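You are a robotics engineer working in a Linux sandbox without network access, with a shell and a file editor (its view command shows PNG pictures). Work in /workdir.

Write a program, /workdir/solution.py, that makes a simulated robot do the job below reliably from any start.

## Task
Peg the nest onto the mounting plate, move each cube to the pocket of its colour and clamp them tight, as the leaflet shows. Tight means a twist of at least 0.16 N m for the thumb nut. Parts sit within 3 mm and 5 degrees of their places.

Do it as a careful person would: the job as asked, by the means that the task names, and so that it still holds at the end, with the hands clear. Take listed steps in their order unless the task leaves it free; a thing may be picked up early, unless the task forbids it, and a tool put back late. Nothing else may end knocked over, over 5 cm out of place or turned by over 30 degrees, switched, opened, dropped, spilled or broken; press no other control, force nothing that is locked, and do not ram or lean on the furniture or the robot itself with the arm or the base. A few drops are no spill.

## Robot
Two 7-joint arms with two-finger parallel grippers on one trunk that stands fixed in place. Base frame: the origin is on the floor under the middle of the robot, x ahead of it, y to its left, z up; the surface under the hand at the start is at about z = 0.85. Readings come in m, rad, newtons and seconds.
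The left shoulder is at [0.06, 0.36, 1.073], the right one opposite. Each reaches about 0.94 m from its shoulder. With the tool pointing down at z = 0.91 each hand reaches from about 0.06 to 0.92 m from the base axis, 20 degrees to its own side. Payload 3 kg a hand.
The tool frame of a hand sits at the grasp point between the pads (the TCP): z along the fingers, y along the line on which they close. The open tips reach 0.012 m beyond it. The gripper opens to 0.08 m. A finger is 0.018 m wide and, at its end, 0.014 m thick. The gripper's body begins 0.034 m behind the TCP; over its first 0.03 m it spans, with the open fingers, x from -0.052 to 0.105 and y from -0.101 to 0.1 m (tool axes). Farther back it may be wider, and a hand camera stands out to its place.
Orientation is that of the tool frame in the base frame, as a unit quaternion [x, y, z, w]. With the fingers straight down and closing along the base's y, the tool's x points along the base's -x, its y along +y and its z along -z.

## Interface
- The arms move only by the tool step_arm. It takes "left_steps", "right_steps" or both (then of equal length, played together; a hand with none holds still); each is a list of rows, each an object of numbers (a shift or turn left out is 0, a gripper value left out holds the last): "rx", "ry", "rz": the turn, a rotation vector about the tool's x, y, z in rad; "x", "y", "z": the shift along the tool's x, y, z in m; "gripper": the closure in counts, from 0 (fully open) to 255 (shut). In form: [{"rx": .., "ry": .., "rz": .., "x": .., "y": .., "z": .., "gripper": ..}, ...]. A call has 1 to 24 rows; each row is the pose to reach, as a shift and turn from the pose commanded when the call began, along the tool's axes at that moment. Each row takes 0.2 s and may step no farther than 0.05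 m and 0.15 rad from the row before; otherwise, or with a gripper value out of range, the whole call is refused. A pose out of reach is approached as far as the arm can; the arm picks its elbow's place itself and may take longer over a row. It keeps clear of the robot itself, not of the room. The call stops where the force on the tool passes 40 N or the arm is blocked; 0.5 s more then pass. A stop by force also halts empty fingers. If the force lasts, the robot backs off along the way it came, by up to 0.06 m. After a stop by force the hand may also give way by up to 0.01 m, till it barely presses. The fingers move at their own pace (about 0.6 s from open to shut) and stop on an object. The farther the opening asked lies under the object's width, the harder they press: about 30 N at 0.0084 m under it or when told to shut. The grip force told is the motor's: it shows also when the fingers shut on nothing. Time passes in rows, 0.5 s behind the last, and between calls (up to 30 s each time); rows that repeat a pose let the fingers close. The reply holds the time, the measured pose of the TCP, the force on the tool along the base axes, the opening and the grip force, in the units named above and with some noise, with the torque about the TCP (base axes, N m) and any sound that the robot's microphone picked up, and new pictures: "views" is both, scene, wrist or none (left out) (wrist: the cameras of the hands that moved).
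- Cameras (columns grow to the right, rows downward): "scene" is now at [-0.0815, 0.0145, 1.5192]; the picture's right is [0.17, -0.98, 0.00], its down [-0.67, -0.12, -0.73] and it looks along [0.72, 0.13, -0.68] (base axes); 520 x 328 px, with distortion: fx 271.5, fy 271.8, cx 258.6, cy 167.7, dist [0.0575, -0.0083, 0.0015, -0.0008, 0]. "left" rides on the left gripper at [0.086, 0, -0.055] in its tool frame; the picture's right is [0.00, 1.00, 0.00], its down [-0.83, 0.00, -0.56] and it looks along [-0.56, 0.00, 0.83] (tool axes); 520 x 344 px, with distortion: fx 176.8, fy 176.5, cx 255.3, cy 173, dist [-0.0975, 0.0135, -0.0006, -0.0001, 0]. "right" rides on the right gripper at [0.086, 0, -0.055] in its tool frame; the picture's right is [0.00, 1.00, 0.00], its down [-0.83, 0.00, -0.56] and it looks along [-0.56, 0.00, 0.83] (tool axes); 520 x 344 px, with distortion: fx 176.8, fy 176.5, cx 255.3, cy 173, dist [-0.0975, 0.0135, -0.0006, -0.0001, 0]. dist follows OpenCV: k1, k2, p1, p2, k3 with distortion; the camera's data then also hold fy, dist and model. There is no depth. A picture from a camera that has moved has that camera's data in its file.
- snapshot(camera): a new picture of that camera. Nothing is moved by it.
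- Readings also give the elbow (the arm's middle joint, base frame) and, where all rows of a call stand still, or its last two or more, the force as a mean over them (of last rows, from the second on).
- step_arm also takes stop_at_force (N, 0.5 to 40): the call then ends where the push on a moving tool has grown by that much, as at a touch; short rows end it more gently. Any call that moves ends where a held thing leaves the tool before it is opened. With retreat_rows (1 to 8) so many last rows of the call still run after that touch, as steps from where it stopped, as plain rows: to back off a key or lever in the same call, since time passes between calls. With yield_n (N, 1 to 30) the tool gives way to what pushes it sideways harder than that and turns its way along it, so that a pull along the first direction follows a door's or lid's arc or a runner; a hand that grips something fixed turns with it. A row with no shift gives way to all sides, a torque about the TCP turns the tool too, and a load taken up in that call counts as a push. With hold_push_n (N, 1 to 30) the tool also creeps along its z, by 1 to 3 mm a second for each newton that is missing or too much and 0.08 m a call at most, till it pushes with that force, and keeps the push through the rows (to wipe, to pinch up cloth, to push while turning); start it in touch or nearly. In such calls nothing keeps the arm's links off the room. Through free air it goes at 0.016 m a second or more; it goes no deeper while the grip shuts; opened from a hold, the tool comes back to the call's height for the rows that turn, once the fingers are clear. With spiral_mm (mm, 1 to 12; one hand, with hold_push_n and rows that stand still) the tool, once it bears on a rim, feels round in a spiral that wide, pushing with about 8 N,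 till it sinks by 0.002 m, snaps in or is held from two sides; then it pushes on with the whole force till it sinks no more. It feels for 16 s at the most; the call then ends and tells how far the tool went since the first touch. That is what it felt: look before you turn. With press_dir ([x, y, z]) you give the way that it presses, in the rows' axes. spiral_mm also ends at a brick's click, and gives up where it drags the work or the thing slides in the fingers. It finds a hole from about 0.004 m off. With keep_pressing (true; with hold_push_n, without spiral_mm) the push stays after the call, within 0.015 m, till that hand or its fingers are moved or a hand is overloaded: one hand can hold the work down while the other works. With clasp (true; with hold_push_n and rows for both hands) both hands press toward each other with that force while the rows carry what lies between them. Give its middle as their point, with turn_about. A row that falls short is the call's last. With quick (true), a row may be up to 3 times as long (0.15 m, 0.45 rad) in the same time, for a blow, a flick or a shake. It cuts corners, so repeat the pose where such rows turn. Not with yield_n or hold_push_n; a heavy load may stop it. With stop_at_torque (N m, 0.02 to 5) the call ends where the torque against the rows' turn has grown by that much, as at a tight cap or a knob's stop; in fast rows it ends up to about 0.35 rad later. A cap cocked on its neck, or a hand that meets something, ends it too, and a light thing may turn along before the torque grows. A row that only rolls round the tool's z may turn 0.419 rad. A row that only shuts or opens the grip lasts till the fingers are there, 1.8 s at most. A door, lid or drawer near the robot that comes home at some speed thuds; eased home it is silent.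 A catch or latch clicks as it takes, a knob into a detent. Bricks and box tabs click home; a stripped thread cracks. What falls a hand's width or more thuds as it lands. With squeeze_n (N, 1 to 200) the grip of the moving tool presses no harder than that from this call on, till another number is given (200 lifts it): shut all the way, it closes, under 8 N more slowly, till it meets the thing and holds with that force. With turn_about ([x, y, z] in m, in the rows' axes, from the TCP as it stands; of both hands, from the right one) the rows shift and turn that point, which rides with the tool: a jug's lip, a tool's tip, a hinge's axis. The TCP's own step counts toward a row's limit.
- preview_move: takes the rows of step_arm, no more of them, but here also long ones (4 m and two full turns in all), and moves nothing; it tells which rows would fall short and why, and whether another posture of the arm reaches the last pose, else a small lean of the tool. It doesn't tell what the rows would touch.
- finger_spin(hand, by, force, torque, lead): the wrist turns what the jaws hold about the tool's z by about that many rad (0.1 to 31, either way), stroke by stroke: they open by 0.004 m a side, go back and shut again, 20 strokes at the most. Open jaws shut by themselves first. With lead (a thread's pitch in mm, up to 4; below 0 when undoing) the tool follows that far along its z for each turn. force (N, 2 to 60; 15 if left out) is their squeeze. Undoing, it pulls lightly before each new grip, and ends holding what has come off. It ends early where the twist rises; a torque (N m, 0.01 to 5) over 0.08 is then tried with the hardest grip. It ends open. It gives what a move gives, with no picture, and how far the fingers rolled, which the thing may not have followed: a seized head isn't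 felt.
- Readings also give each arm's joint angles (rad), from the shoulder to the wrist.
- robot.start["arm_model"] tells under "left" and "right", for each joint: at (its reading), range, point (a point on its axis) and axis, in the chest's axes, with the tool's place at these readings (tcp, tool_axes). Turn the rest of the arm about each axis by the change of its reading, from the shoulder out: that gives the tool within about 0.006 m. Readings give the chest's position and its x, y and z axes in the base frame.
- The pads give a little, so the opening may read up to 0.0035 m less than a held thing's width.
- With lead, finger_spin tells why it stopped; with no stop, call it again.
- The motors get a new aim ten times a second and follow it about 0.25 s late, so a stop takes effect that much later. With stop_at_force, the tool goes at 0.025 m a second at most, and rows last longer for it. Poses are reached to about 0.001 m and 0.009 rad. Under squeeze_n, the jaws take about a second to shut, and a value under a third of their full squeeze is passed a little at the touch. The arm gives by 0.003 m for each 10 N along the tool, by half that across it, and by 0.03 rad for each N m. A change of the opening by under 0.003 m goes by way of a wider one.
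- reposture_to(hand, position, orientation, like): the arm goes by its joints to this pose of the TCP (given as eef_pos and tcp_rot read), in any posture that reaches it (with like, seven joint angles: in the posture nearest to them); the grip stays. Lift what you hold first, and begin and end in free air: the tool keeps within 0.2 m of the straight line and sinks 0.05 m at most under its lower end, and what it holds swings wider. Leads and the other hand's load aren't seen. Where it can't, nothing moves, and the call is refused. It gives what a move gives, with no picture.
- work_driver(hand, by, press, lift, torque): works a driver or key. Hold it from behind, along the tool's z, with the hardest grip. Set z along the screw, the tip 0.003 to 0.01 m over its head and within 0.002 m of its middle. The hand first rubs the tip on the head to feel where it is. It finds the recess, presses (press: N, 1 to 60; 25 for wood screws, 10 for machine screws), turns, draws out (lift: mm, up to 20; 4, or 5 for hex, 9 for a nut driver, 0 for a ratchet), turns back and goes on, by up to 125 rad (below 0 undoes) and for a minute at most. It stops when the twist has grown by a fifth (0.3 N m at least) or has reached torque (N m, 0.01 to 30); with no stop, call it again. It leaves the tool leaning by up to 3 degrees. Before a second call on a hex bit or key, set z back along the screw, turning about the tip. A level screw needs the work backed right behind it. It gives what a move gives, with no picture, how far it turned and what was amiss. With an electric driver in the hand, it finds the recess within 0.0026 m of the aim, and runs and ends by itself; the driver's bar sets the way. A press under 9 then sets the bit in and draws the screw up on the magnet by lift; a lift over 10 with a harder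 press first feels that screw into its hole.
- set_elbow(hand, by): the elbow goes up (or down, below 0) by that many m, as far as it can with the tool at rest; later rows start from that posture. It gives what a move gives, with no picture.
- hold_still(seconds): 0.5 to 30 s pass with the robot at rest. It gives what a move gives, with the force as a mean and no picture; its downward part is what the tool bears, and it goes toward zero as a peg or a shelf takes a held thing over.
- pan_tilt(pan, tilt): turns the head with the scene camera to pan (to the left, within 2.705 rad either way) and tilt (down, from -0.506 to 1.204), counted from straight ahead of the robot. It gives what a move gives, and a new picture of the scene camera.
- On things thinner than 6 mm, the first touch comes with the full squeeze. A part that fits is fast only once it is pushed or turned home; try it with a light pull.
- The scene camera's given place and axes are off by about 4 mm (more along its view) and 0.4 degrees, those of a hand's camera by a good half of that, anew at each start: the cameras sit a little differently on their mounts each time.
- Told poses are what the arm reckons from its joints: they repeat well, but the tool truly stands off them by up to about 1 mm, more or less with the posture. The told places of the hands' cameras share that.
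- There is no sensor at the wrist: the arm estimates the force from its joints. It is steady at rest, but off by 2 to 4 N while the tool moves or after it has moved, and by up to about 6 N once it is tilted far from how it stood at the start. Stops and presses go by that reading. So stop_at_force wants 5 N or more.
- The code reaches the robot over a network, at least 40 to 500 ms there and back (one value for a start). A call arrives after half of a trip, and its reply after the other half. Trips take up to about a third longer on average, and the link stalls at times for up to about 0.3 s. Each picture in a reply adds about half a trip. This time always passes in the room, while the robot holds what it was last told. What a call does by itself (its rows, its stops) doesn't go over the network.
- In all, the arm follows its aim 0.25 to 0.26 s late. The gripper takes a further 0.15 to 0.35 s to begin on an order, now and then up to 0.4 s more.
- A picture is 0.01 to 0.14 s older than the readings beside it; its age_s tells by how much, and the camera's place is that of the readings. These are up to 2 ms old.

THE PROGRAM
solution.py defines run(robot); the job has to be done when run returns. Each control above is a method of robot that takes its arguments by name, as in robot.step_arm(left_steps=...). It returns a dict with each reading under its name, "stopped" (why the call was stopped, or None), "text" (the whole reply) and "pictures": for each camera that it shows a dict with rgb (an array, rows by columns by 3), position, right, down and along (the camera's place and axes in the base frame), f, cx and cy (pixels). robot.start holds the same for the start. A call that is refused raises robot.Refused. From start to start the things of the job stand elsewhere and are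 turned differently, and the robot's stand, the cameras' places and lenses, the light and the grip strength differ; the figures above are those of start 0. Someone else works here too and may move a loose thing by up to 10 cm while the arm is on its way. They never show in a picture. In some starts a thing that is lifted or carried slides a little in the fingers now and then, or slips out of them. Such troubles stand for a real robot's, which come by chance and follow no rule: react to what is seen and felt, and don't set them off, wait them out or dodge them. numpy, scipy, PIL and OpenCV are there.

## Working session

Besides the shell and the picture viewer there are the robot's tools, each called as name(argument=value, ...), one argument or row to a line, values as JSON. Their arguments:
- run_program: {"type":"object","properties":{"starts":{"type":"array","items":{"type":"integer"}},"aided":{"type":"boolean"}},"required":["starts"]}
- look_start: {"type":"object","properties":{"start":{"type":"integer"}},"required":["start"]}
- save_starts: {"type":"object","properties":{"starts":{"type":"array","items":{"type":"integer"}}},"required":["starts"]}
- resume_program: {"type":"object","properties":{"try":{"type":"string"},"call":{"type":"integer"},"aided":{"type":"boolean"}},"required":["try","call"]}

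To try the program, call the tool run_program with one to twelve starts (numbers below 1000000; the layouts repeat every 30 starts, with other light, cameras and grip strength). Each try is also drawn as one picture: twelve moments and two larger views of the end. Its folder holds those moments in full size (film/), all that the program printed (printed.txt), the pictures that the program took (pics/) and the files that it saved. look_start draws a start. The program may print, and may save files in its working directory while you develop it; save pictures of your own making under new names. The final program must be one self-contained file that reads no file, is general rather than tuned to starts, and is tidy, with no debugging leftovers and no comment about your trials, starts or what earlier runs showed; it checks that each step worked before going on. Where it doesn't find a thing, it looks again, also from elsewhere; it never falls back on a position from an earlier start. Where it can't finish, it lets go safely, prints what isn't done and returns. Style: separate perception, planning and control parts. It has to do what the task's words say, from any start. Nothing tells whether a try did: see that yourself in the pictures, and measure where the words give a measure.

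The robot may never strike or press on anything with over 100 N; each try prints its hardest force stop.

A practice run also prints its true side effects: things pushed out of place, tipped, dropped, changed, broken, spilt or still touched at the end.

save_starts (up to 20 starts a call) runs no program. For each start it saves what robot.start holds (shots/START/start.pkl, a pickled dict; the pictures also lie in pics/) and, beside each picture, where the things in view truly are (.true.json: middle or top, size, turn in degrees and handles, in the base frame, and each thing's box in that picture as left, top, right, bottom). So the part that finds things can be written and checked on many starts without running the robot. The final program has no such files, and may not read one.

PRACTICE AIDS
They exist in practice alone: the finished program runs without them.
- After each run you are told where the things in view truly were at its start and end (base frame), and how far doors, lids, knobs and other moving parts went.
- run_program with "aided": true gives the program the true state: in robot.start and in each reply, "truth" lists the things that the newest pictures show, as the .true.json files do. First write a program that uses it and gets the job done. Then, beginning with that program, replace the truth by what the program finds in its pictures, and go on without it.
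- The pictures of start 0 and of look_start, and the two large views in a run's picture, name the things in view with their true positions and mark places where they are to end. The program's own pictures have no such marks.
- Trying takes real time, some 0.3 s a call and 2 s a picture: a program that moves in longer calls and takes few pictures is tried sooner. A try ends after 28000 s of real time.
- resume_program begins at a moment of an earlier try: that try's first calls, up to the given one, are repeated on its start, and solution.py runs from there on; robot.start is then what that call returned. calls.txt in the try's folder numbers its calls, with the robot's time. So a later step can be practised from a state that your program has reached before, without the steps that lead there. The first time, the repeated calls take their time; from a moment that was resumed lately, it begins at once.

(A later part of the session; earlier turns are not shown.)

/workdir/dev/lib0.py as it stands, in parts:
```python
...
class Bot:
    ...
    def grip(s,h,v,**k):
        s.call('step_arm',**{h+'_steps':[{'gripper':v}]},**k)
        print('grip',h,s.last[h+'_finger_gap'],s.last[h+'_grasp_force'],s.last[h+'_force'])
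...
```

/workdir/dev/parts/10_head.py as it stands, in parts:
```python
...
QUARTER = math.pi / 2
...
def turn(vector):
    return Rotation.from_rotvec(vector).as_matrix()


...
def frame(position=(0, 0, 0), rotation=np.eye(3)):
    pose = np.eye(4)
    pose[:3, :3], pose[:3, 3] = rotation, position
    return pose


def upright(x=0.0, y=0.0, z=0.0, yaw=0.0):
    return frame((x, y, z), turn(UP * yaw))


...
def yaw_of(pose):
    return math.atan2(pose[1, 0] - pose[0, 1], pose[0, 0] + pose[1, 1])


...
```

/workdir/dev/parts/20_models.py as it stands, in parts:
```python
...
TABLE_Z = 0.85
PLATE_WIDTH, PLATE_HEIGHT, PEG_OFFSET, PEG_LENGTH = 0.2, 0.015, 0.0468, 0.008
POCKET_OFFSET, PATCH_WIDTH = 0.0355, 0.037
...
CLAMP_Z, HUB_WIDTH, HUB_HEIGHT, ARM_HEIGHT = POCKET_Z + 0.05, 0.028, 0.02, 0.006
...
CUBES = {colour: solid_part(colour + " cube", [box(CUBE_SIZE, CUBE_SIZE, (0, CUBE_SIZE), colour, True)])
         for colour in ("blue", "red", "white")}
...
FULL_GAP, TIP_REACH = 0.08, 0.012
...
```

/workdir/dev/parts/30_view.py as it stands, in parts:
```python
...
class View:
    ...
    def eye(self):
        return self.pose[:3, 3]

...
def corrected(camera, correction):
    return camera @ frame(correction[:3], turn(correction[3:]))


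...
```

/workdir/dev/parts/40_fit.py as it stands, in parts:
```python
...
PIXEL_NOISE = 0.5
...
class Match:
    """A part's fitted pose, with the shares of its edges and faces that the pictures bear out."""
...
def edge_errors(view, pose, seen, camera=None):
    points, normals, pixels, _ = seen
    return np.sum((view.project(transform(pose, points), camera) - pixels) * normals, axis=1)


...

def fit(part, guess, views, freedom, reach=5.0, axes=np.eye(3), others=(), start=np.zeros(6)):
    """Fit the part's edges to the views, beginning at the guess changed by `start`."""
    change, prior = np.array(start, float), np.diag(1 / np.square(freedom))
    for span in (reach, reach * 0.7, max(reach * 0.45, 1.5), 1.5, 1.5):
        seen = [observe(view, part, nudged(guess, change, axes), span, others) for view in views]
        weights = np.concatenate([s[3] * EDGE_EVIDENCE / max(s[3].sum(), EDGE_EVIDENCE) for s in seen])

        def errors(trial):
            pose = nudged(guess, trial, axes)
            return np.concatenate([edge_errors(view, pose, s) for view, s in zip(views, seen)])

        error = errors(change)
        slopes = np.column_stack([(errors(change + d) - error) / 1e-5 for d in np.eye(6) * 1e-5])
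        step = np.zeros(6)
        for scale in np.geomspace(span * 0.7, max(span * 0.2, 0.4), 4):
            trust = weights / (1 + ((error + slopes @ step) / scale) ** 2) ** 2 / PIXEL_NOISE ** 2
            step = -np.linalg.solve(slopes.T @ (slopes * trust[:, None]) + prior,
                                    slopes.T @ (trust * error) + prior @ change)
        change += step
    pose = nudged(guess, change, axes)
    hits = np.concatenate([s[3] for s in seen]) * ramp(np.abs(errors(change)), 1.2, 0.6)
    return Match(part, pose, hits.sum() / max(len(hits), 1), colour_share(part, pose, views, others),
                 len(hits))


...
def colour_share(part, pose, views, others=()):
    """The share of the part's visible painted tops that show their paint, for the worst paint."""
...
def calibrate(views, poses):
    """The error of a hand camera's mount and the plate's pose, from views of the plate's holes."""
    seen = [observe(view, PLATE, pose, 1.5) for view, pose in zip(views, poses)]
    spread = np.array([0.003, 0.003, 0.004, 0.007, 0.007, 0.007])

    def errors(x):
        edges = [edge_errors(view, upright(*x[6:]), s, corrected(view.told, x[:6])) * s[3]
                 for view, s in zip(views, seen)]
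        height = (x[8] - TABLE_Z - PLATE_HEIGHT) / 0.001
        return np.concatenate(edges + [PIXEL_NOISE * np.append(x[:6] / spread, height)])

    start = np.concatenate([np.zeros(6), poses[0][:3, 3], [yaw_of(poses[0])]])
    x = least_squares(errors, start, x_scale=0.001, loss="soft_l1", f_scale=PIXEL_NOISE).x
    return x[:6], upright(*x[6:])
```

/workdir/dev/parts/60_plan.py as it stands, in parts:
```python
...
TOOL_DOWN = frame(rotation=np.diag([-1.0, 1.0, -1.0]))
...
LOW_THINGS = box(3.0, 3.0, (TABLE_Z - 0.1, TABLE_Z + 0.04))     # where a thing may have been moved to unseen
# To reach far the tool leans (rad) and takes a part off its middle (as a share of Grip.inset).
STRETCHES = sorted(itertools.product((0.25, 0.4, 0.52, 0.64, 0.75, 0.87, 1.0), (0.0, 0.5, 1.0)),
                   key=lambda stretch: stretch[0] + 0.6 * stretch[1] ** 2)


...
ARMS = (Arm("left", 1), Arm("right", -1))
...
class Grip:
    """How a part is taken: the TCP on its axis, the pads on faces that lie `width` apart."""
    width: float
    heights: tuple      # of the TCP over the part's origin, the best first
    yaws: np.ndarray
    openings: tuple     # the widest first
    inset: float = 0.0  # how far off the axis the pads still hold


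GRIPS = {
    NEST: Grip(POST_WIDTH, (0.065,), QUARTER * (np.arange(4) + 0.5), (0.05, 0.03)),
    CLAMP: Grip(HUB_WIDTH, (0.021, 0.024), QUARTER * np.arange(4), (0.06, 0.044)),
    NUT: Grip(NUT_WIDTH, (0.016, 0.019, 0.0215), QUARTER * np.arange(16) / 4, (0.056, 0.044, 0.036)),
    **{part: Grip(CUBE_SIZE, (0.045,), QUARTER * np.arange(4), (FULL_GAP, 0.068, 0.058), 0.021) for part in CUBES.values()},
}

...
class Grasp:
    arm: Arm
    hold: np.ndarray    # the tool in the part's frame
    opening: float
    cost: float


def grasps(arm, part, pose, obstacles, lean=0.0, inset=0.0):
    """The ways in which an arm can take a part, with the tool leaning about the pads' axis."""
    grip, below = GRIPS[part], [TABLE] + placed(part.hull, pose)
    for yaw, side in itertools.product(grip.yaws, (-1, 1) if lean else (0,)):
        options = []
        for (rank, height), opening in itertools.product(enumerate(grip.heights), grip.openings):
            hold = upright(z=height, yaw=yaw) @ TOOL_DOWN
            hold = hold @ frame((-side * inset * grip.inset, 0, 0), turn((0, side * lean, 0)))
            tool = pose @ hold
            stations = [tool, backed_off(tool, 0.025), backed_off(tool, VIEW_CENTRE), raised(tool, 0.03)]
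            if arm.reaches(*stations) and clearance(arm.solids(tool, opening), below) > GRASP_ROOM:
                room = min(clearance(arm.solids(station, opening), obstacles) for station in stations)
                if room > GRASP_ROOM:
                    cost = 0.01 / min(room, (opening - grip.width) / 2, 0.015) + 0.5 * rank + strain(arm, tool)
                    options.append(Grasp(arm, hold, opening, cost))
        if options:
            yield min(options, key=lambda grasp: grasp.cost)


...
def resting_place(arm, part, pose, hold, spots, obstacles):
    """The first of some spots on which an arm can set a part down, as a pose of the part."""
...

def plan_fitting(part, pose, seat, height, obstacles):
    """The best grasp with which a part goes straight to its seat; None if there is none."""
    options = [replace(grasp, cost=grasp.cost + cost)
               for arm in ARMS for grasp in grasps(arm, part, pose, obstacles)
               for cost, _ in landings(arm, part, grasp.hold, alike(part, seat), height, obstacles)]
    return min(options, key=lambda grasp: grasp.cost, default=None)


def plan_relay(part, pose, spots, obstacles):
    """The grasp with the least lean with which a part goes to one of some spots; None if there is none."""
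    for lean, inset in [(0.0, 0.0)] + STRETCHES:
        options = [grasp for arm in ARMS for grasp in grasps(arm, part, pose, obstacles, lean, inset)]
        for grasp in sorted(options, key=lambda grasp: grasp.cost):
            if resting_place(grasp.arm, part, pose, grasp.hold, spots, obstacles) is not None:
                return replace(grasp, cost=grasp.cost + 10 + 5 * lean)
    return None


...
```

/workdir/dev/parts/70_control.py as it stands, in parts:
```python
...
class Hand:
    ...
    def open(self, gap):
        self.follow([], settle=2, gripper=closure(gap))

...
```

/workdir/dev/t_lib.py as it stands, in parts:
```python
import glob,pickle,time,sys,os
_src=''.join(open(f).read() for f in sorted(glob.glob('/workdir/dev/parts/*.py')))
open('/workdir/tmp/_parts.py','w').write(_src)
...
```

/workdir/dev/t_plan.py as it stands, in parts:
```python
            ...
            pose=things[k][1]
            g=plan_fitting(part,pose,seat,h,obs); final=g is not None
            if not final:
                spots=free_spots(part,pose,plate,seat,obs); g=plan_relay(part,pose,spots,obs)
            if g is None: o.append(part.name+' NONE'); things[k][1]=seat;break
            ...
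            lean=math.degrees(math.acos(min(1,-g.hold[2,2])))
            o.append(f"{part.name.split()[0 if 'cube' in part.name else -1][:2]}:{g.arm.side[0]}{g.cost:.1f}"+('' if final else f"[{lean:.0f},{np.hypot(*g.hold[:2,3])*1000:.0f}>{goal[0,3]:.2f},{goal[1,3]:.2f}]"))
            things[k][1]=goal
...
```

```bash
cd /workdir && cp -r dev/parts tmp/parts_v1 && python3 dev/lg.py 018_start48 1 75
```

```text
#1 step R 11r t2.8 [ 0.4497 -0.4803 1.15 ] F [-0.6 -0.1 -1.4] Tz 0.09 gap 0.0802 0.1
#2 step L 14r g0 t6.2 [0.45 0.4798 1.1497] F [-1.3 -2.5 -1.3] Tz 0.02 gap 0.0802 0.0
#3 snap L
#4 step R 4r g0 t7.6 [ 0.4496 -0.4802 1.15 ] F [-0.3 0.6 -0.2] Tz -0.04 gap 0.0802 0.1
#5 snap R
#6 step L 14r g0 t11.1 [0.6201 0.2196 1.1496] F [-1.9 -1.3 -0.6] Tz -0.01 gap 0.0802 0.1
#7 snap L
#8 step L 14r t14.5 [0.4496 0.4799 1.1503] F [-0.4 -3.5 -1.7] Tz 0.0 gap 0.0802 0.1
#9 step R 14r g0 t17.9 [ 0.6202 -0.2204 1.15 ] F [0.5 -0.9 -0.8] Tz 0.11 gap 0.0802 0.0
#10 snap R
   fit mounting plate (0.6138 -0.0003 0.8606 y-0.2 t0.2) d [ 2.8 -3.3 -4.4] q 0.99/1.00 n106 v1
   ...4 fits, best: mounting plate (0.6138 -0.0003 0.8606 y-0.2 t0.2) d [ 2.8 -3.3 -4.4] q 0.99/1.00 n106 v1
   fit tray (0.6589 0.3082 0.8500 y-0.4 t0.0) d [-0.1 -0.8 -0. ] q 0.58/0.76 n780 v1 err [-1.1 -1.8 -0. ] dyaw -0.4 tt 0
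   ...4 fits, best: tray (0.6589 0.3082 0.8500 y-0.4 t0.0) d [-0.1 -0.8 -0. ] q 0.58/0.76 n780 v1 err [-1.1 -1.8 -0. ] dyaw -0.4 tt 0
   fit nest (0.5993 0.1722 0.8551 y-49.9 t2.2) d [-0.2 -1. -5.9] q 0.84/1.00 n200 any v1 err [ 1.9 -2.2 -8.4] dyaw 0.1 tt 1
   ...4 fits, best: nest (0.5993 0.1722 0.8551 y-49.9 t2.2) d [-0.2 -1. -5.9] q 0.84/1.00 n200 any v1 err [ 1.9 -2.2 -8.4] dyaw 0.1 tt 1
   fit blue cube (0.7427 -0.3902 0.8495 y64.3 t0.0) d [ 2.1 -0.7 -0.5] q 0.76/1.00 n108 v1 err [-3.3 -1.2 -0.5] dyaw -1.7 tt 0
   ...4 fits, best: blue cube (0.7222 -0.1453 0.8498 y71.9 t0.0) d [ 0.5 -0.5 -0.2] q 0.84/1.00 n107 v1 err [-1.9 -0.3 -0.2] dyaw -1.1 tt 0
   fit red cube (0.5182 -0.3139 0.8495 y-2.5 t0.0) d [-0.8 -0.9 -0.5] q 0.99/1.00 n84 v1 err [-2.8 0.1 -0.5] dyaw -0.5 tt 0
   fit white cube (0.5974 -0.3877 0.8498 y55.7 t0.0) d [ 0.4 0.2 -0.2] q 0.88/1.00 n107 v1 err [-2.6 -1.7 -0.2] dyaw 0.7 tt 0
   ...4 fits, best: white cube (0.5974 -0.3877 0.8498 y55.7 t0.0) d [ 0.4 0.2 -0.2] q 0.88/1.00 n107 v1 err [-2.6 -1.7 -0.2] dyaw 0.7 tt 0
   fit cross clamp (0.6742 0.3612 0.8520 y41.6 t0.3) d [ 2.5 0.9 -0. ] q 0.84/0.99 n208 v1 err [-0.9 -3.7 -2. ] dyaw -0.4 tt 0
   ...4 fits, best: cross clamp (0.6742 0.3612 0.8520 y41.6 t0.3) d [ 2.5 0.9 -0. ] q 0.84/0.99 n208 v1 err [-0.9 -3.7 -2. ] dyaw -0.4 tt 0
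   fit thumb nut (0.5284 0.3496 0.8494 y-0.0 t14.1) d [-0.6 2.6 -0.6] q 0.94/0.97 n68 v1 err [ 1.5 -2.3 -0.9] dyaw 1.0 tt 0
#11 step R 13r g0 t32.4 [0.5967 0.0115 0.9627] F [0.5 0.2 -0.5] Tz 0.0 gap 0.0802 0.1
#12 snap R
   fit mounting plate (0.6147 -0.0005 0.8653 y-0.4 t0.1) d [-0. 0.8 0.3] q 0.98/1.00 n135 v1
   ...4 fits, best: mounting plate (0.6147 -0.0005 0.8653 y-0.4 t0.1) d [-0. 0.8 0.3] q 0.98/1.00 n135 v1
#13 step R 12r g0 t35.7 [ 0.5961 -0.0115 0.9625] F [0.1 0.2 -0.1] Tz 0.03 gap 0.0802 0.0
#14 snap R
   fit mounting plate (0.6133 -0.0020 0.8656 y-0.2 t0.0) d [0.6 1.4 0.6] q 0.97/1.00 n139 v1
   ...4 fits, best: mounting plate (0.6133 -0.0020 0.8656 y-0.2 t0.0) d [0.6 1.4 0.6] q 0.97/1.00 n139 v1
#15 step R 6r g0 t37.9 [0.6228 0.0048 0.9644] F [0.1 -0.5 -0.9] Tz -0.03 gap 0.0802 0.0
#16 snap R
   fit mounting plate (0.6136 -0.0018 0.8661 y-0.2 t0.0) d [-3.2 -0.5 1.1] q 0.96/1.00 n135 v1
   ...4 fits, best: mounting plate (0.6136 -0.0018 0.8661 y-0.2 t0.0) d [-3.2 -0.5 1.1] q 0.96/1.00 n135 v1
#17 step R 13r g0 t41.4 [ 0.6139 -0.0201 0.9632] F [1.3 -0.3 0.1] Tz -0.07 gap 0.0802 0.1
#18 snap R
   fit mounting plate (0.6140 -0.0041 0.8660 y-0.3 t0.2) d [ 1.2 -0.8 1. ] q 0.94/0.84 n140 v1
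   ...4 fits, best: mounting plate (0.6140 -0.0041 0.8660 y-0.3 t0.2) d [ 1.2 -0.8 1. ] q 0.94/0.84 n140 v1
#19 step R 13r g0 t44.9 [ 0.6334 -0.0064 0.9626] F [-1.6 -1.4 -0.8] Tz 0.11 gap 0.0802 0.1
#20 snap R
   fit mounting plate (0.6166 -0.0039 0.8661 y-0.4 t0.1) d [1.8 1.4 1.1] q 0.89/0.96 n140 v1
   ...4 fits, best: mounting plate (0.6166 -0.0039 0.8661 y-0.4 t0.1) d [1.8 1.4 1.1] q 0.89/0.96 n140 v1
   calib 5 [-0.0014 -0.0005  0.0025 -0.0057  0.001   0.0005] (0.6152 -0.0023 0.8644 y-0.3 t0.0)
#21 step R 24r t50.9 [ 0.4489 -0.4779 1.1525] F [-0.3 -0.1 -0.6] Tz 0.0 gap 0.0802 0.0
#22 step L 22r g0 t55.8 [ 0.5982 -0.0151 0.9673] F [-1.4 -1.4 -1.3] Tz 0.01 gap 0.0802 0.1
#23 snap L
   fit mounting plate (0.6157 -0.0008 0.8580 y-0.3 t0.1) d [ 3.5 2.5 -7. ] q 1.00/0.99 n132 v1
   ...4 fits, best: mounting plate (0.6157 -0.0008 0.8580 y-0.3 t0.1) d [ 3.5 2.5 -7. ] q 1.00/0.99 n132 v1
#24 step L 12r g0 t59.2 [0.5985 0.009 0.9674] F [-0.9 -2.7 -1.0] Tz -0.01 gap 0.0802 0.1
#25 snap L
   fit mounting plate (0.6146 -0.0030 0.8579 y-0.3 t0.1) d [ 4.4 -1.7 -7.1] q 1.00/1.00 n132 v1
   ...4 fits, best: mounting plate (0.6146 -0.0030 0.8579 y-0.3 t0.1) d [ 4.4 -1.7 -7.1] q 1.00/1.00 n132 v1
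#26 step L 6r g0 t61.4 [ 0.6245 -0.008 0.9692] F [0.0 -2.0 -1.1] Tz -0.1 gap 0.0802 0.0
#27 snap L
   fit mounting plate (0.6135 -0.0019 0.8580 y-0.2 t0.0) d [ 1.3 -0.6 -7. ] q 1.00/1.00 n132 v1
   ...4 fits, best: mounting plate (0.6135 -0.0019 0.8580 y-0.2 t0.0) d [ 1.3 -0.6 -7. ] q 1.00/1.00 n132 v1
#28 step L 13r g0 t64.9 [0.615 0.0183 0.9674] F [-1.0 0.4 -0.5] Tz 0.06 gap 0.0802 0.0
#29 snap L
   fit mounting plate (0.6133 -0.0030 0.8580 y-0.3 t0.1) d [ 1.1 -5.7 -7. ] q 1.00/1.00 n132 v1
   ...4 fits, best: mounting plate (0.6133 -0.0030 0.8580 y-0.3 t0.1) d [ 1.1 -5.7 -7. ] q 1.00/1.00 n132 v1
#30 step L 13r g0 t68.4 [0.635 0.0032 0.9676] F [-2.6 -2.1 -1.0] Tz 0.08 gap 0.0802 0.1
#31 snap L
   fit mounting plate (0.6118 -0.0013 0.8581 y-0.3 t0.1) d [-4.4 -1.9 -6.9] q 1.00/1.00 n132 v1
   ...4 fits, best: mounting plate (0.6118 -0.0013 0.8581 y-0.3 t0.1) d [-4.4 -1.9 -6.9] q 1.00/1.00 n132 v1
   calib 5 [ 0.0007  0.0012 -0.0055 -0.001  -0.0003  0.0006] (0.6137 -0.0014 0.8631 y-0.3 t0.0)
#32 step L 24r g96 t74.4 [0.574 0.1821 0.9643] F [0.1 -2.2 -0.4] Tz -0.08 gap 0.0502 0.0
#33 snap L
   fit nest (0.6008 0.1716 0.8626 y-49.9 t0.4) d [ 1.5 -0.6 7.4] q 0.82/1.00 n266 any v1 err [ 2.1 -2.4 -0.9] dyaw 0.1 tt 1
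   fit cross clamp (0.6773 0.3646 0.8538 y40.7 t0.8) d [3.1 3.4 1.8] q 0.84/0.98 n174 v1 err [ 2.1 -0.3 -0.2] dyaw -1.3 tt 0
   fit thumb nut (0.5293 0.3554 0.8503 y0.7 t32.0) d [0.9 5.8 0.9] q 0.58/0.93 n87 v1 err [ 1.8 1.2 -0.9] dyaw 1.7 tt 0
#34 step L 14r g96 t78.0 [0.6028 0.1719 0.9898] F [-0.3 -2.0 -0.2] Tz -0.08 gap 0.0502 0.0
#35 snap L
   fit nest (0.5986 0.1707 0.8627 y-50.1 t1.2) d [-2.2 -0.9 0.2] q 0.86/0.90 n232 any v1 err [ 0.2 -2.6 -0.8] dyaw -0.1 tt 1
   fit nest (0.5993 0.1718 0.8650 y-50.1 t0.9) d [0.7 1. 2.3] q 0.79/0.98 n497 any v2 err [ 0.5 -1.6 1.5] dyaw -0.1 tt 1
#36 step L 4r t79.8 [0.5978 0.1726 0.9733] F [-0.5 -1.8 0.4] Tz 0.02 gap 0.0502 0.1
#37 step L 13r feel t83.0 [0.5982 0.1724 0.9285] F [-0.9 -2.1 -0.2] Tz -0.09 gap 0.0502 0.0
#38 step L 1r g255 t84.3 [0.5982 0.1725 0.9285] F [-0.8 -2.4 0.1] Tz -0.05 gap 0.0118 28.2
#39 step L 14r t87.7 [ 0.6139 -0.0017 0.9768] F [-0.8 -2.7 -1.9] Tz -0.01 gap 0.0118 28.5
#40 snap L
   fit nest (0.6154 -0.0028 0.9125 y-0.6 t0.6) d [ 0.1 0.1 -0.8] q 0.96/1.00 n258 inhand v1 err [ 2. -1.6 1. ] dyaw -0.6 tt 1
#41 step L 6r t89.7 [ 0.6144 -0.0013 0.9421] F [-1.7 -1.2 -3.3] Tz -0.02 gap 0.0118 27.9
#42 step L 11r feel t92.4 [ 0.6149 -0.0018 0.9287] F [4.0 -1.9 2.9] Tz 0.03 gap 0.0118 27.9
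#43 step L 3r g198 t94.4 [ 0.6149 -0.0018 0.9287] F [0.2 -2.1 0.0] Tz 0.0 gap 0.0179 0.0
#44 step L 7r t96.4 [ 0.6143 -0.0011 0.9979] F [-0.6 -2.1 -0.6] Tz -0.03 gap 0.0179 0.0
#45 snap L
   fit nest (0.6157 -0.0023 0.8649 y-0.4 t0.5) d [ 0.6 0.1 -0.1] q 0.97/1.00 n232 seated v1 err [ 1.9 -1.6 0.4] dyaw -0.4 tt 0
#46 step L 21r t101.5 [0.4488 0.4804 1.1491] F [-0.9 -2.0 -0.9] Tz -0.1 gap 0.0179 0.0
#47 step R 19r g0 t105.9 [ 0.6979 -0.1531 0.9607] F [-0.8 0.4 -0.3] Tz 0.01 gap 0.0802 0.1
#48 snap R
   fit blue cube (0.7250 -0.1456 0.8493 y72.1 t0.0) d [ 2.8 -0.3 -0.4] q 0.84/1.00 n171 v1 err [ 0.9 -0.6 -0.7] dyaw -0.9 tt 0
   fit blue cube (0.7458 -0.3932 0.8481 y67.3 t0.0) d [ 3.1 -3. -1.4] q 0.80/0.00 n64 v1 err [-0.2 -4.2 -1.9] dyaw 1.3 tt 0
#49 step R 10r g0 t108.8 [ 0.7219 -0.1459 0.9653] F [0.3 -0.9 -0.6] Tz 0.1 gap 0.0802 0.0
#50 snap R
   fit blue cube (0.7245 -0.1455 0.8496 y72.1 t0.0) d [-0.5 0.1 0.3] q 0.89/1.00 n147 v1 err [ 0.5 -0.5 -0.4] dyaw -0.9 tt 0
   fit blue cube (0.7245 -0.1460 0.8498 y72.1 t1.1) d [ 0. -0.5 0.2] q 0.95/1.00 n318 any v2 err [ 0.6 -0.5 -0.2] dyaw -0.9 tt 0
#51 step R 5r t110.6 [ 0.7246 -0.1454 0.9397] F [-0.5 0.8 -0.1] Tz -0.05 gap 0.0802 0.0
#52 step R 13r feel t113.8 [ 0.7248 -0.1466 0.8947] F [0.7 -2.4 -0.9] Tz 0.03 gap 0.0802 0.0
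#53 step R 1r g255 t115.7 [ 0.7249 -0.1466 0.8946] F [1.2 -1.5 0.4] Tz -0.03 gap 0.0494 28.2
#54 step R 19r t120.1 [0.6515 0.0324 0.9626] F [-0.8 -1.3 -1.5] Tz 0.1 gap 0.0494 27.8
#55 snap R
   fit blue cube (0.6517 0.0328 0.9189 y90.1 t0.3) d [ 0.8 -0. 1.1] q 0.84/1.00 n179 inhand v1 err [-0.2 -1.1 0.9] dyaw 0.1 tt 0
   fit nest (0.6140 -0.0012 0.8649 y-0.3 t0.5) d [-1.7 1.1 0. ] q 0.92/0.99 n301 inplace v1 err [ 0.2 -0.5 0.4] dyaw -0.3 tt 0
#56 step R 6r t122.1 [0.6494 0.0331 0.9277] F [0.3 -0.6 -0.5] Tz 0.08 gap 0.0494 27.7
#57 step R 11r feel t125.3 [0.6499 0.0333 0.9154] F [0.7 -0.3 -0.7] Tz 0.06 gap 0.0494 27.7 stopped in row 11 (right hand): TOUCH; the commanded pose now lies on the row's line as far along
#58 step R 3r g77 t127.0 [0.6499 0.0333 0.9154] F [0.6 -0.6 -1.3] Tz 0.07 gap 0.0555 0.0
#59 step R 7r t129.0 [0.6491 0.0331 0.987 ] F [0.3 -0.1 -0.7] Tz 0.06 gap 0.0555 0.2
#60 snap R
   fit blue cube (0.6506 0.0337 0.8709 y89.1 t0.7) d [ 0.9 -0.4 0. ] q 0.87/1.00 n140 seated v1 err [ 0.5 -1. -0.1] dyaw -0.9 tt 0
#61 step R 21r g0 t134.1 [ 0.7178 -0.3888 0.9602] F [-0.3 -0.9 -1.5] Tz -0.07 gap 0.0802 0.0
#62 snap R
   fit blue cube (0.7465 -0.3900 0.8492 y65.5 t0.0) d [ 3.8 0.3 -0.3] q 0.89/1.00 n171 v1 err [ 0.5 -1. -0.8] dyaw -0.5 tt 0
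#63 step R 12r g0 t137.2 [ 0.7424 -0.3899 0.9652] F [1.5 -0.8 0.6] Tz -0.05 gap 0.0802 0.1
#64 snap R
   fit blue cube (0.7459 -0.3895 0.8494 y65.8 t0.0) d [-0.6 0.4 0.2] q 0.97/1.00 n140 v1 err [-0.1 -0.5 -0.6] dyaw -0.2 tt 0
   fit red cube (0.5191 -0.3121 0.8488 y-2.0 t0.1) d [ 0.8 1.8 -0.7] q 0.91/1.00 n57 v1 err [-1.9 1.9 -1.2] dyaw -0.0 tt 0
   fit white cube (0.5998 -0.3870 0.8505 y55.3 t0.0) d [2.4 0.7 0.7] q 0.86/1.00 n119 v1 err [-0.2 -1. 0.5] dyaw 0.3 tt 0
   fit blue cube (0.7460 -0.3896 0.8500 y65.7 t0.7) d [ 0.1 -0. 0.6] q 0.93/1.00 n318 any v2 err [-0.2 -0.9 -0. ] dyaw -0.3 tt 0
#65 step R 5r t139.1 [ 0.7462 -0.3899 0.9395] F [0.0 -0.6 -0.5] Tz 0.06 gap 0.0802 0.1
#66 step R 13r feel t142.3 [ 0.7458 -0.3899 0.8947] F [1.6 -1.5 -0.5] Tz -0.04 gap 0.0802 0.1
#67 step R 1r g255 t144.2 [ 0.7458 -0.3899 0.8946] F [1.5 -2.0 -0.8] Tz -0.05 gap 0.0494 28.1
#68 step R 24r t149.6 [0.5782 0.0342 0.9828] F [0.1 -1.6 -1.4] Tz -0.09 gap 0.0494 28.4
#69 step R 4r t150.9 [0.5785 0.0346 0.9622] F [-0.5 -2.0 -1.0] Tz 0.02 gap 0.0494 27.9
#70 snap R
   fit blue cube (0.5789 0.0343 0.9176 y89.8 t0.5) d [ 0.5 -0.6 0.1] q 0.92/1.00 n178 inhand v1 err [ 1. -0.5 0.6] dyaw -0.2 tt 0
   fit nest (0.6149 -0.0016 0.8648 y-0.2 t0.5) d [ 0.9 -0.4 -0.1] q 0.83/0.99 n265 inplace v1 err [ 1.1 -0.9 0.3] dyaw -0.2 tt 0
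#71 step R 6r t153.0 [0.5788 0.0336 0.9283] F [0.2 -1.3 -1.7] Tz 0.1 gap 0.0494 28.1
#72 step R 11r feel t155.7 [0.5791 0.0339 0.9156] F [-1.4 -1.7 6.2] Tz 0.05 gap 0.0494 27.7
#73 step R 3r g77 t157.7 [0.5791 0.0339 0.9156] F [-0.3 -0.6 0.4] Tz -0.01 gap 0.0555 0.0
#74 step R 7r t159.7 [0.5795 0.0344 0.9845] F [0.0 0.2 -0.5] Tz 0.01 gap 0.0555 0.0
#75 snap R
   fit blue cube (0.5797 0.0340 0.8710 y89.9 t0.6) d [0.1 0. 0.2] q 0.87/1.00 n147 seated v1 err [ 0.7 -1.2 0. ] dyaw -0.1 tt 0
```

```bash
cd /workdir && python3 - <<'EOF'
import re
def sub(f, a, b, n=1):
    p='dev/parts/'+f; s=open(p).read(); assert s.count(a)>=1, (f,a); 
    if n==1: assert s.count(a)==1,(f,a,s.count(a))
    open(p,'w').write(s.replace(a,b))
sub('20_models.py','0.2, 0.015, 0.0468, 0.008','0.2, 0.015, 0.0468, 0.0095')
# fit: colour optional
sub('40_fit.py','''def fit(part, guess, views, freedom, reach=5.0, axes=np.eye(3), others=(), start=np.zeros(6)):
    """Fit the part's edges to the views, beginning at the guess changed by `start`."""''',
'''def fit(part, guess, views, freedom, reach=5.0, axes=np.eye(3), others=(), start=np.zeros(6), lit=True):
    """Fit the part's edges to the views, beginning at the guess changed by `start`.

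    Colours count only for a part that is `lit`, that is, not in the shade of the hand.
    """''')
sub('40_fit.py','''    return Match(part, pose, hits.sum() / max(len(hits), 1), colour_share(part, pose, views, others),
                 len(hits))''','''    colour = colour_share(part, pose, views, others) if lit else 1.0
    return Match(part, pose, hits.sum() / max(len(hits), 1), colour, len(hits))''')
sub('40_fit.py','''    spread = np.array([0.003, 0.003, 0.004, 0.007, 0.007, 0.007])

    def errors(x):
        edges = [edge_errors(view, upright(*x[6:]), s, corrected(view.told, x[:6])) * s[3]
                 for view, s in zip(views, seen)]
        height = (x[8] - TABLE_Z - PLATE_HEIGHT) / 0.001
        return np.concatenate(edges + [PIXEL_NOISE * np.append(x[:6] / spread, height)])

    start = np.concatenate([np.zeros(6), poses[0][:3, 3], [yaw_of(poses[0])]])
    x = least_squares(errors, start, x_scale=0.001, loss="soft_l1", f_scale=PIXEL_NOISE).x
    return x[:6], upright(*x[6:])''','''    spread = np.array([0.003, 0.003, 0.005, 0.005, 0.005, 0.005])

    def plate(x):
        return upright(x[6], x[7], TABLE_Z + PLATE_HEIGHT, x[8])

    def errors(x):
        edges = [edge_errors(view, plate(x), s, corrected(view.told, x[:6])) * s[3] for view, s in zip(views, seen)]
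        return np.concatenate(edges + [PIXEL_NOISE * x[:6] / spread])

    start = np.concatenate([np.zeros(6), poses[0][:2, 3], [yaw_of(poses[0])]])
    x = least_squares(errors, start, x_scale=0.001, loss="soft_l1", f_scale=PIXEL_NOISE).x
    return x[:6], plate(x)''')
# planning
sub('60_plan.py','''# To reach far the tool leans (rad) and takes a part off its middle (as a share of Grip.inset).
STRETCHES = sorted(itertools.product((0.25, 0.4, 0.52, 0.64, 0.75, 0.87, 1.0), (0.0, 0.5, 1.0)),
                   key=lambda stretch: stretch[0] + 0.6 * stretch[1] ** 2)
''','')
sub('60_plan.py','''    inset: float = 0.0  # how far off the axis the pads still hold
''','''    inset: float = 0.0  # how far off the axis the pads still hold
    skew: float = 0.0   # how far from square the pads may come; in shutting they turn the part

    def stretches(self):
        """Leans, insets and skews for a part that is hard to get at, the mildest first."""
        blends = itertools.product((0, 0.25, 0.4, 0.52, 0.64, 0.75, 0.87, 1.0), (0, 0.5, 1), (0, -0.5, 0.5, -1, 1))
        ranked = sorted(blends, key=lambda blend: blend[0] + 0.6 * blend[1] ** 2 + 0.8 * blend[2] ** 2)
        return dict.fromkeys((lean, inset * self.inset * bool(lean), skew * self.skew) for lean, inset, skew in ranked)
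''')
sub('60_plan.py','''CLAMP: Grip(HUB_WIDTH, (0.021, 0.024),''','''CLAMP: Grip(HUB_WIDTH, (0.0225, 0.025),''')
sub('60_plan.py','''(0.045,), QUARTER * np.arange(4), (FULL_GAP, 0.068, 0.058), 0.021) for part in CUBES.values()},''',
'''(0.046,), QUARTER * np.arange(4), (FULL_GAP, 0.068, 0.058), 0.021, 0.4)
       for part in CUBES.values()},''')
sub('60_plan.py','''    cost: float


def grasps(arm, part, pose, obstacles, lean=0.0, inset=0.0):''','''    cost: float
    skew: float = 0.0   # the turn by which the pads came short of square


def grasps(arm, part, pose, obstacles, lean=0.0, inset=0.0, skew=0.0):''')
sub('60_plan.py','''            hold = upright(z=height, yaw=yaw) @ TOOL_DOWN
            hold = hold @ frame((-side * inset * grip.inset, 0, 0), turn((0, side * lean, 0)))
            tool = pose @ hold''','''            hold = upright(z=height, yaw=yaw + skew) @ TOOL_DOWN @ frame((-side * inset, 0, 0), turn((0, side * lean, 0)))
            tool = pose @ hold''')
sub('60_plan.py','''options.append(Grasp(arm, hold, opening, cost))''','''options.append(Grasp(arm, hold, opening, cost, skew))''')
sub('60_plan.py','''def plan_fitting(part, pose, seat, height, obstacles):''','''def plan_fitting(arms, part, pose, seat, height, obstacles):''')
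sub('60_plan.py','''               for arm in ARMS for grasp in grasps(arm, part, pose, obstacles)
''','''               for arm in arms for grasp in grasps(arm, part, pose, obstacles)
''')
sub('60_plan.py','''def plan_relay(part, pose, spots, obstacles):
    """The grasp with the least lean with which a part goes to one of some spots; None if there is none."""
    for lean, inset in [(0.0, 0.0)] + STRETCHES:
        options = [grasp for arm in ARMS for grasp in grasps(arm, part, pose, obstacles, lean, inset)]
        for grasp in sorted(options, key=lambda grasp: grasp.cost):
            if resting_place(grasp.arm, part, pose, grasp.hold, spots, obstacles) is not None:
                return replace(grasp, cost=grasp.cost + 10 + 5 * lean)''','''def plan_relay(arms, part, pose, spots, obstacles):
    """The mildest grasp with which a part goes to one of some spots; None if there is none."""
    for rank, stretch in enumerate(GRIPS[part].stretches()):
        options = [grasp for arm in arms for grasp in grasps(arm, part, pose, obstacles, *stretch)]
        for grasp in sorted(options, key=lambda grasp: grasp.cost):
            if resting_place(grasp.arm, part, pose, grasp.hold, spots, obstacles) is not None:
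                return replace(grasp, cost=grasp.cost + 10 + 0.2 * rank)''')
EOF
sed -i 's/g=plan_fitting(part/g=plan_fitting(ARMS,part/; s/g=plan_relay(part/g=plan_relay(ARMS,part/; s/{np.hypot(\*g.hold\[:2,3\])\*1000:.0f}>/{np.hypot(*g.hold[:2,3])*1000:.0f},s{g.skew:.1f},o{g.opening*1000:.0f}>/' dev/t_plan.py
export PYTHONPATH=$PYTHONPATH:dev; (python3 dev/t_plan.py 7 10 19 3 6 & python3 dev/t_plan.py 12 14 16 17 20 23 26; wait)
```

```text
7 5s ne:r1.3 bl:r1.5 bl:r15.1[14,0,s0.0,o80>0.76,-0.36] bl:r1.4 re:r1.4 wh:r32.2[43,10,s0.4,o80>0.76,-0.36] wh:r1.4 cl:l2.0 nu:l1.7
10 3s ne:l1.1 bl:r1.6 bl:r1.7 re:r14.8[30,0,s-0.2,o80>0.76,-0.19] re:r1.4 wh:r1.6 cl:l1.4 nu:l1.2
19 2s ne:l2.2 bl:r1.8 bl:r12.6[14,10,s0.0,o80>0.80,-0.32] bl:r1.4 re:r25.1[43,21,s0.0,o80>0.80,-0.38] re:r1.4 wh:r1.4 cl:l1.8 nu:l1.6
3 3s ne:l1.3 bl:r1.4 bl:r1.5 re:r1.4 wh:r14.5[37,0,s0.0,o80>0.78,-0.35] wh:r1.4 cl:l1.5 nu:l1.3
6 2s ne:l1.2 bl:r1.7 bl:r1.8 re:r1.5 wh:r19.4[50,10,s0.0,o80>0.76,-0.25] wh:r1.6 cl:l1.3 nu:l6.2Traceback (most recent call last):
  File "/workdir/dev/t_plan.py", line 1, in <module>
    from t_lib import *
  File "/workdir/dev/t_lib.py", line 7, in <module>
    np.set_printoptions(precision=2, suppress=True, linewidth=170)
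    ^^
NameError: name 'np' is not defined
```

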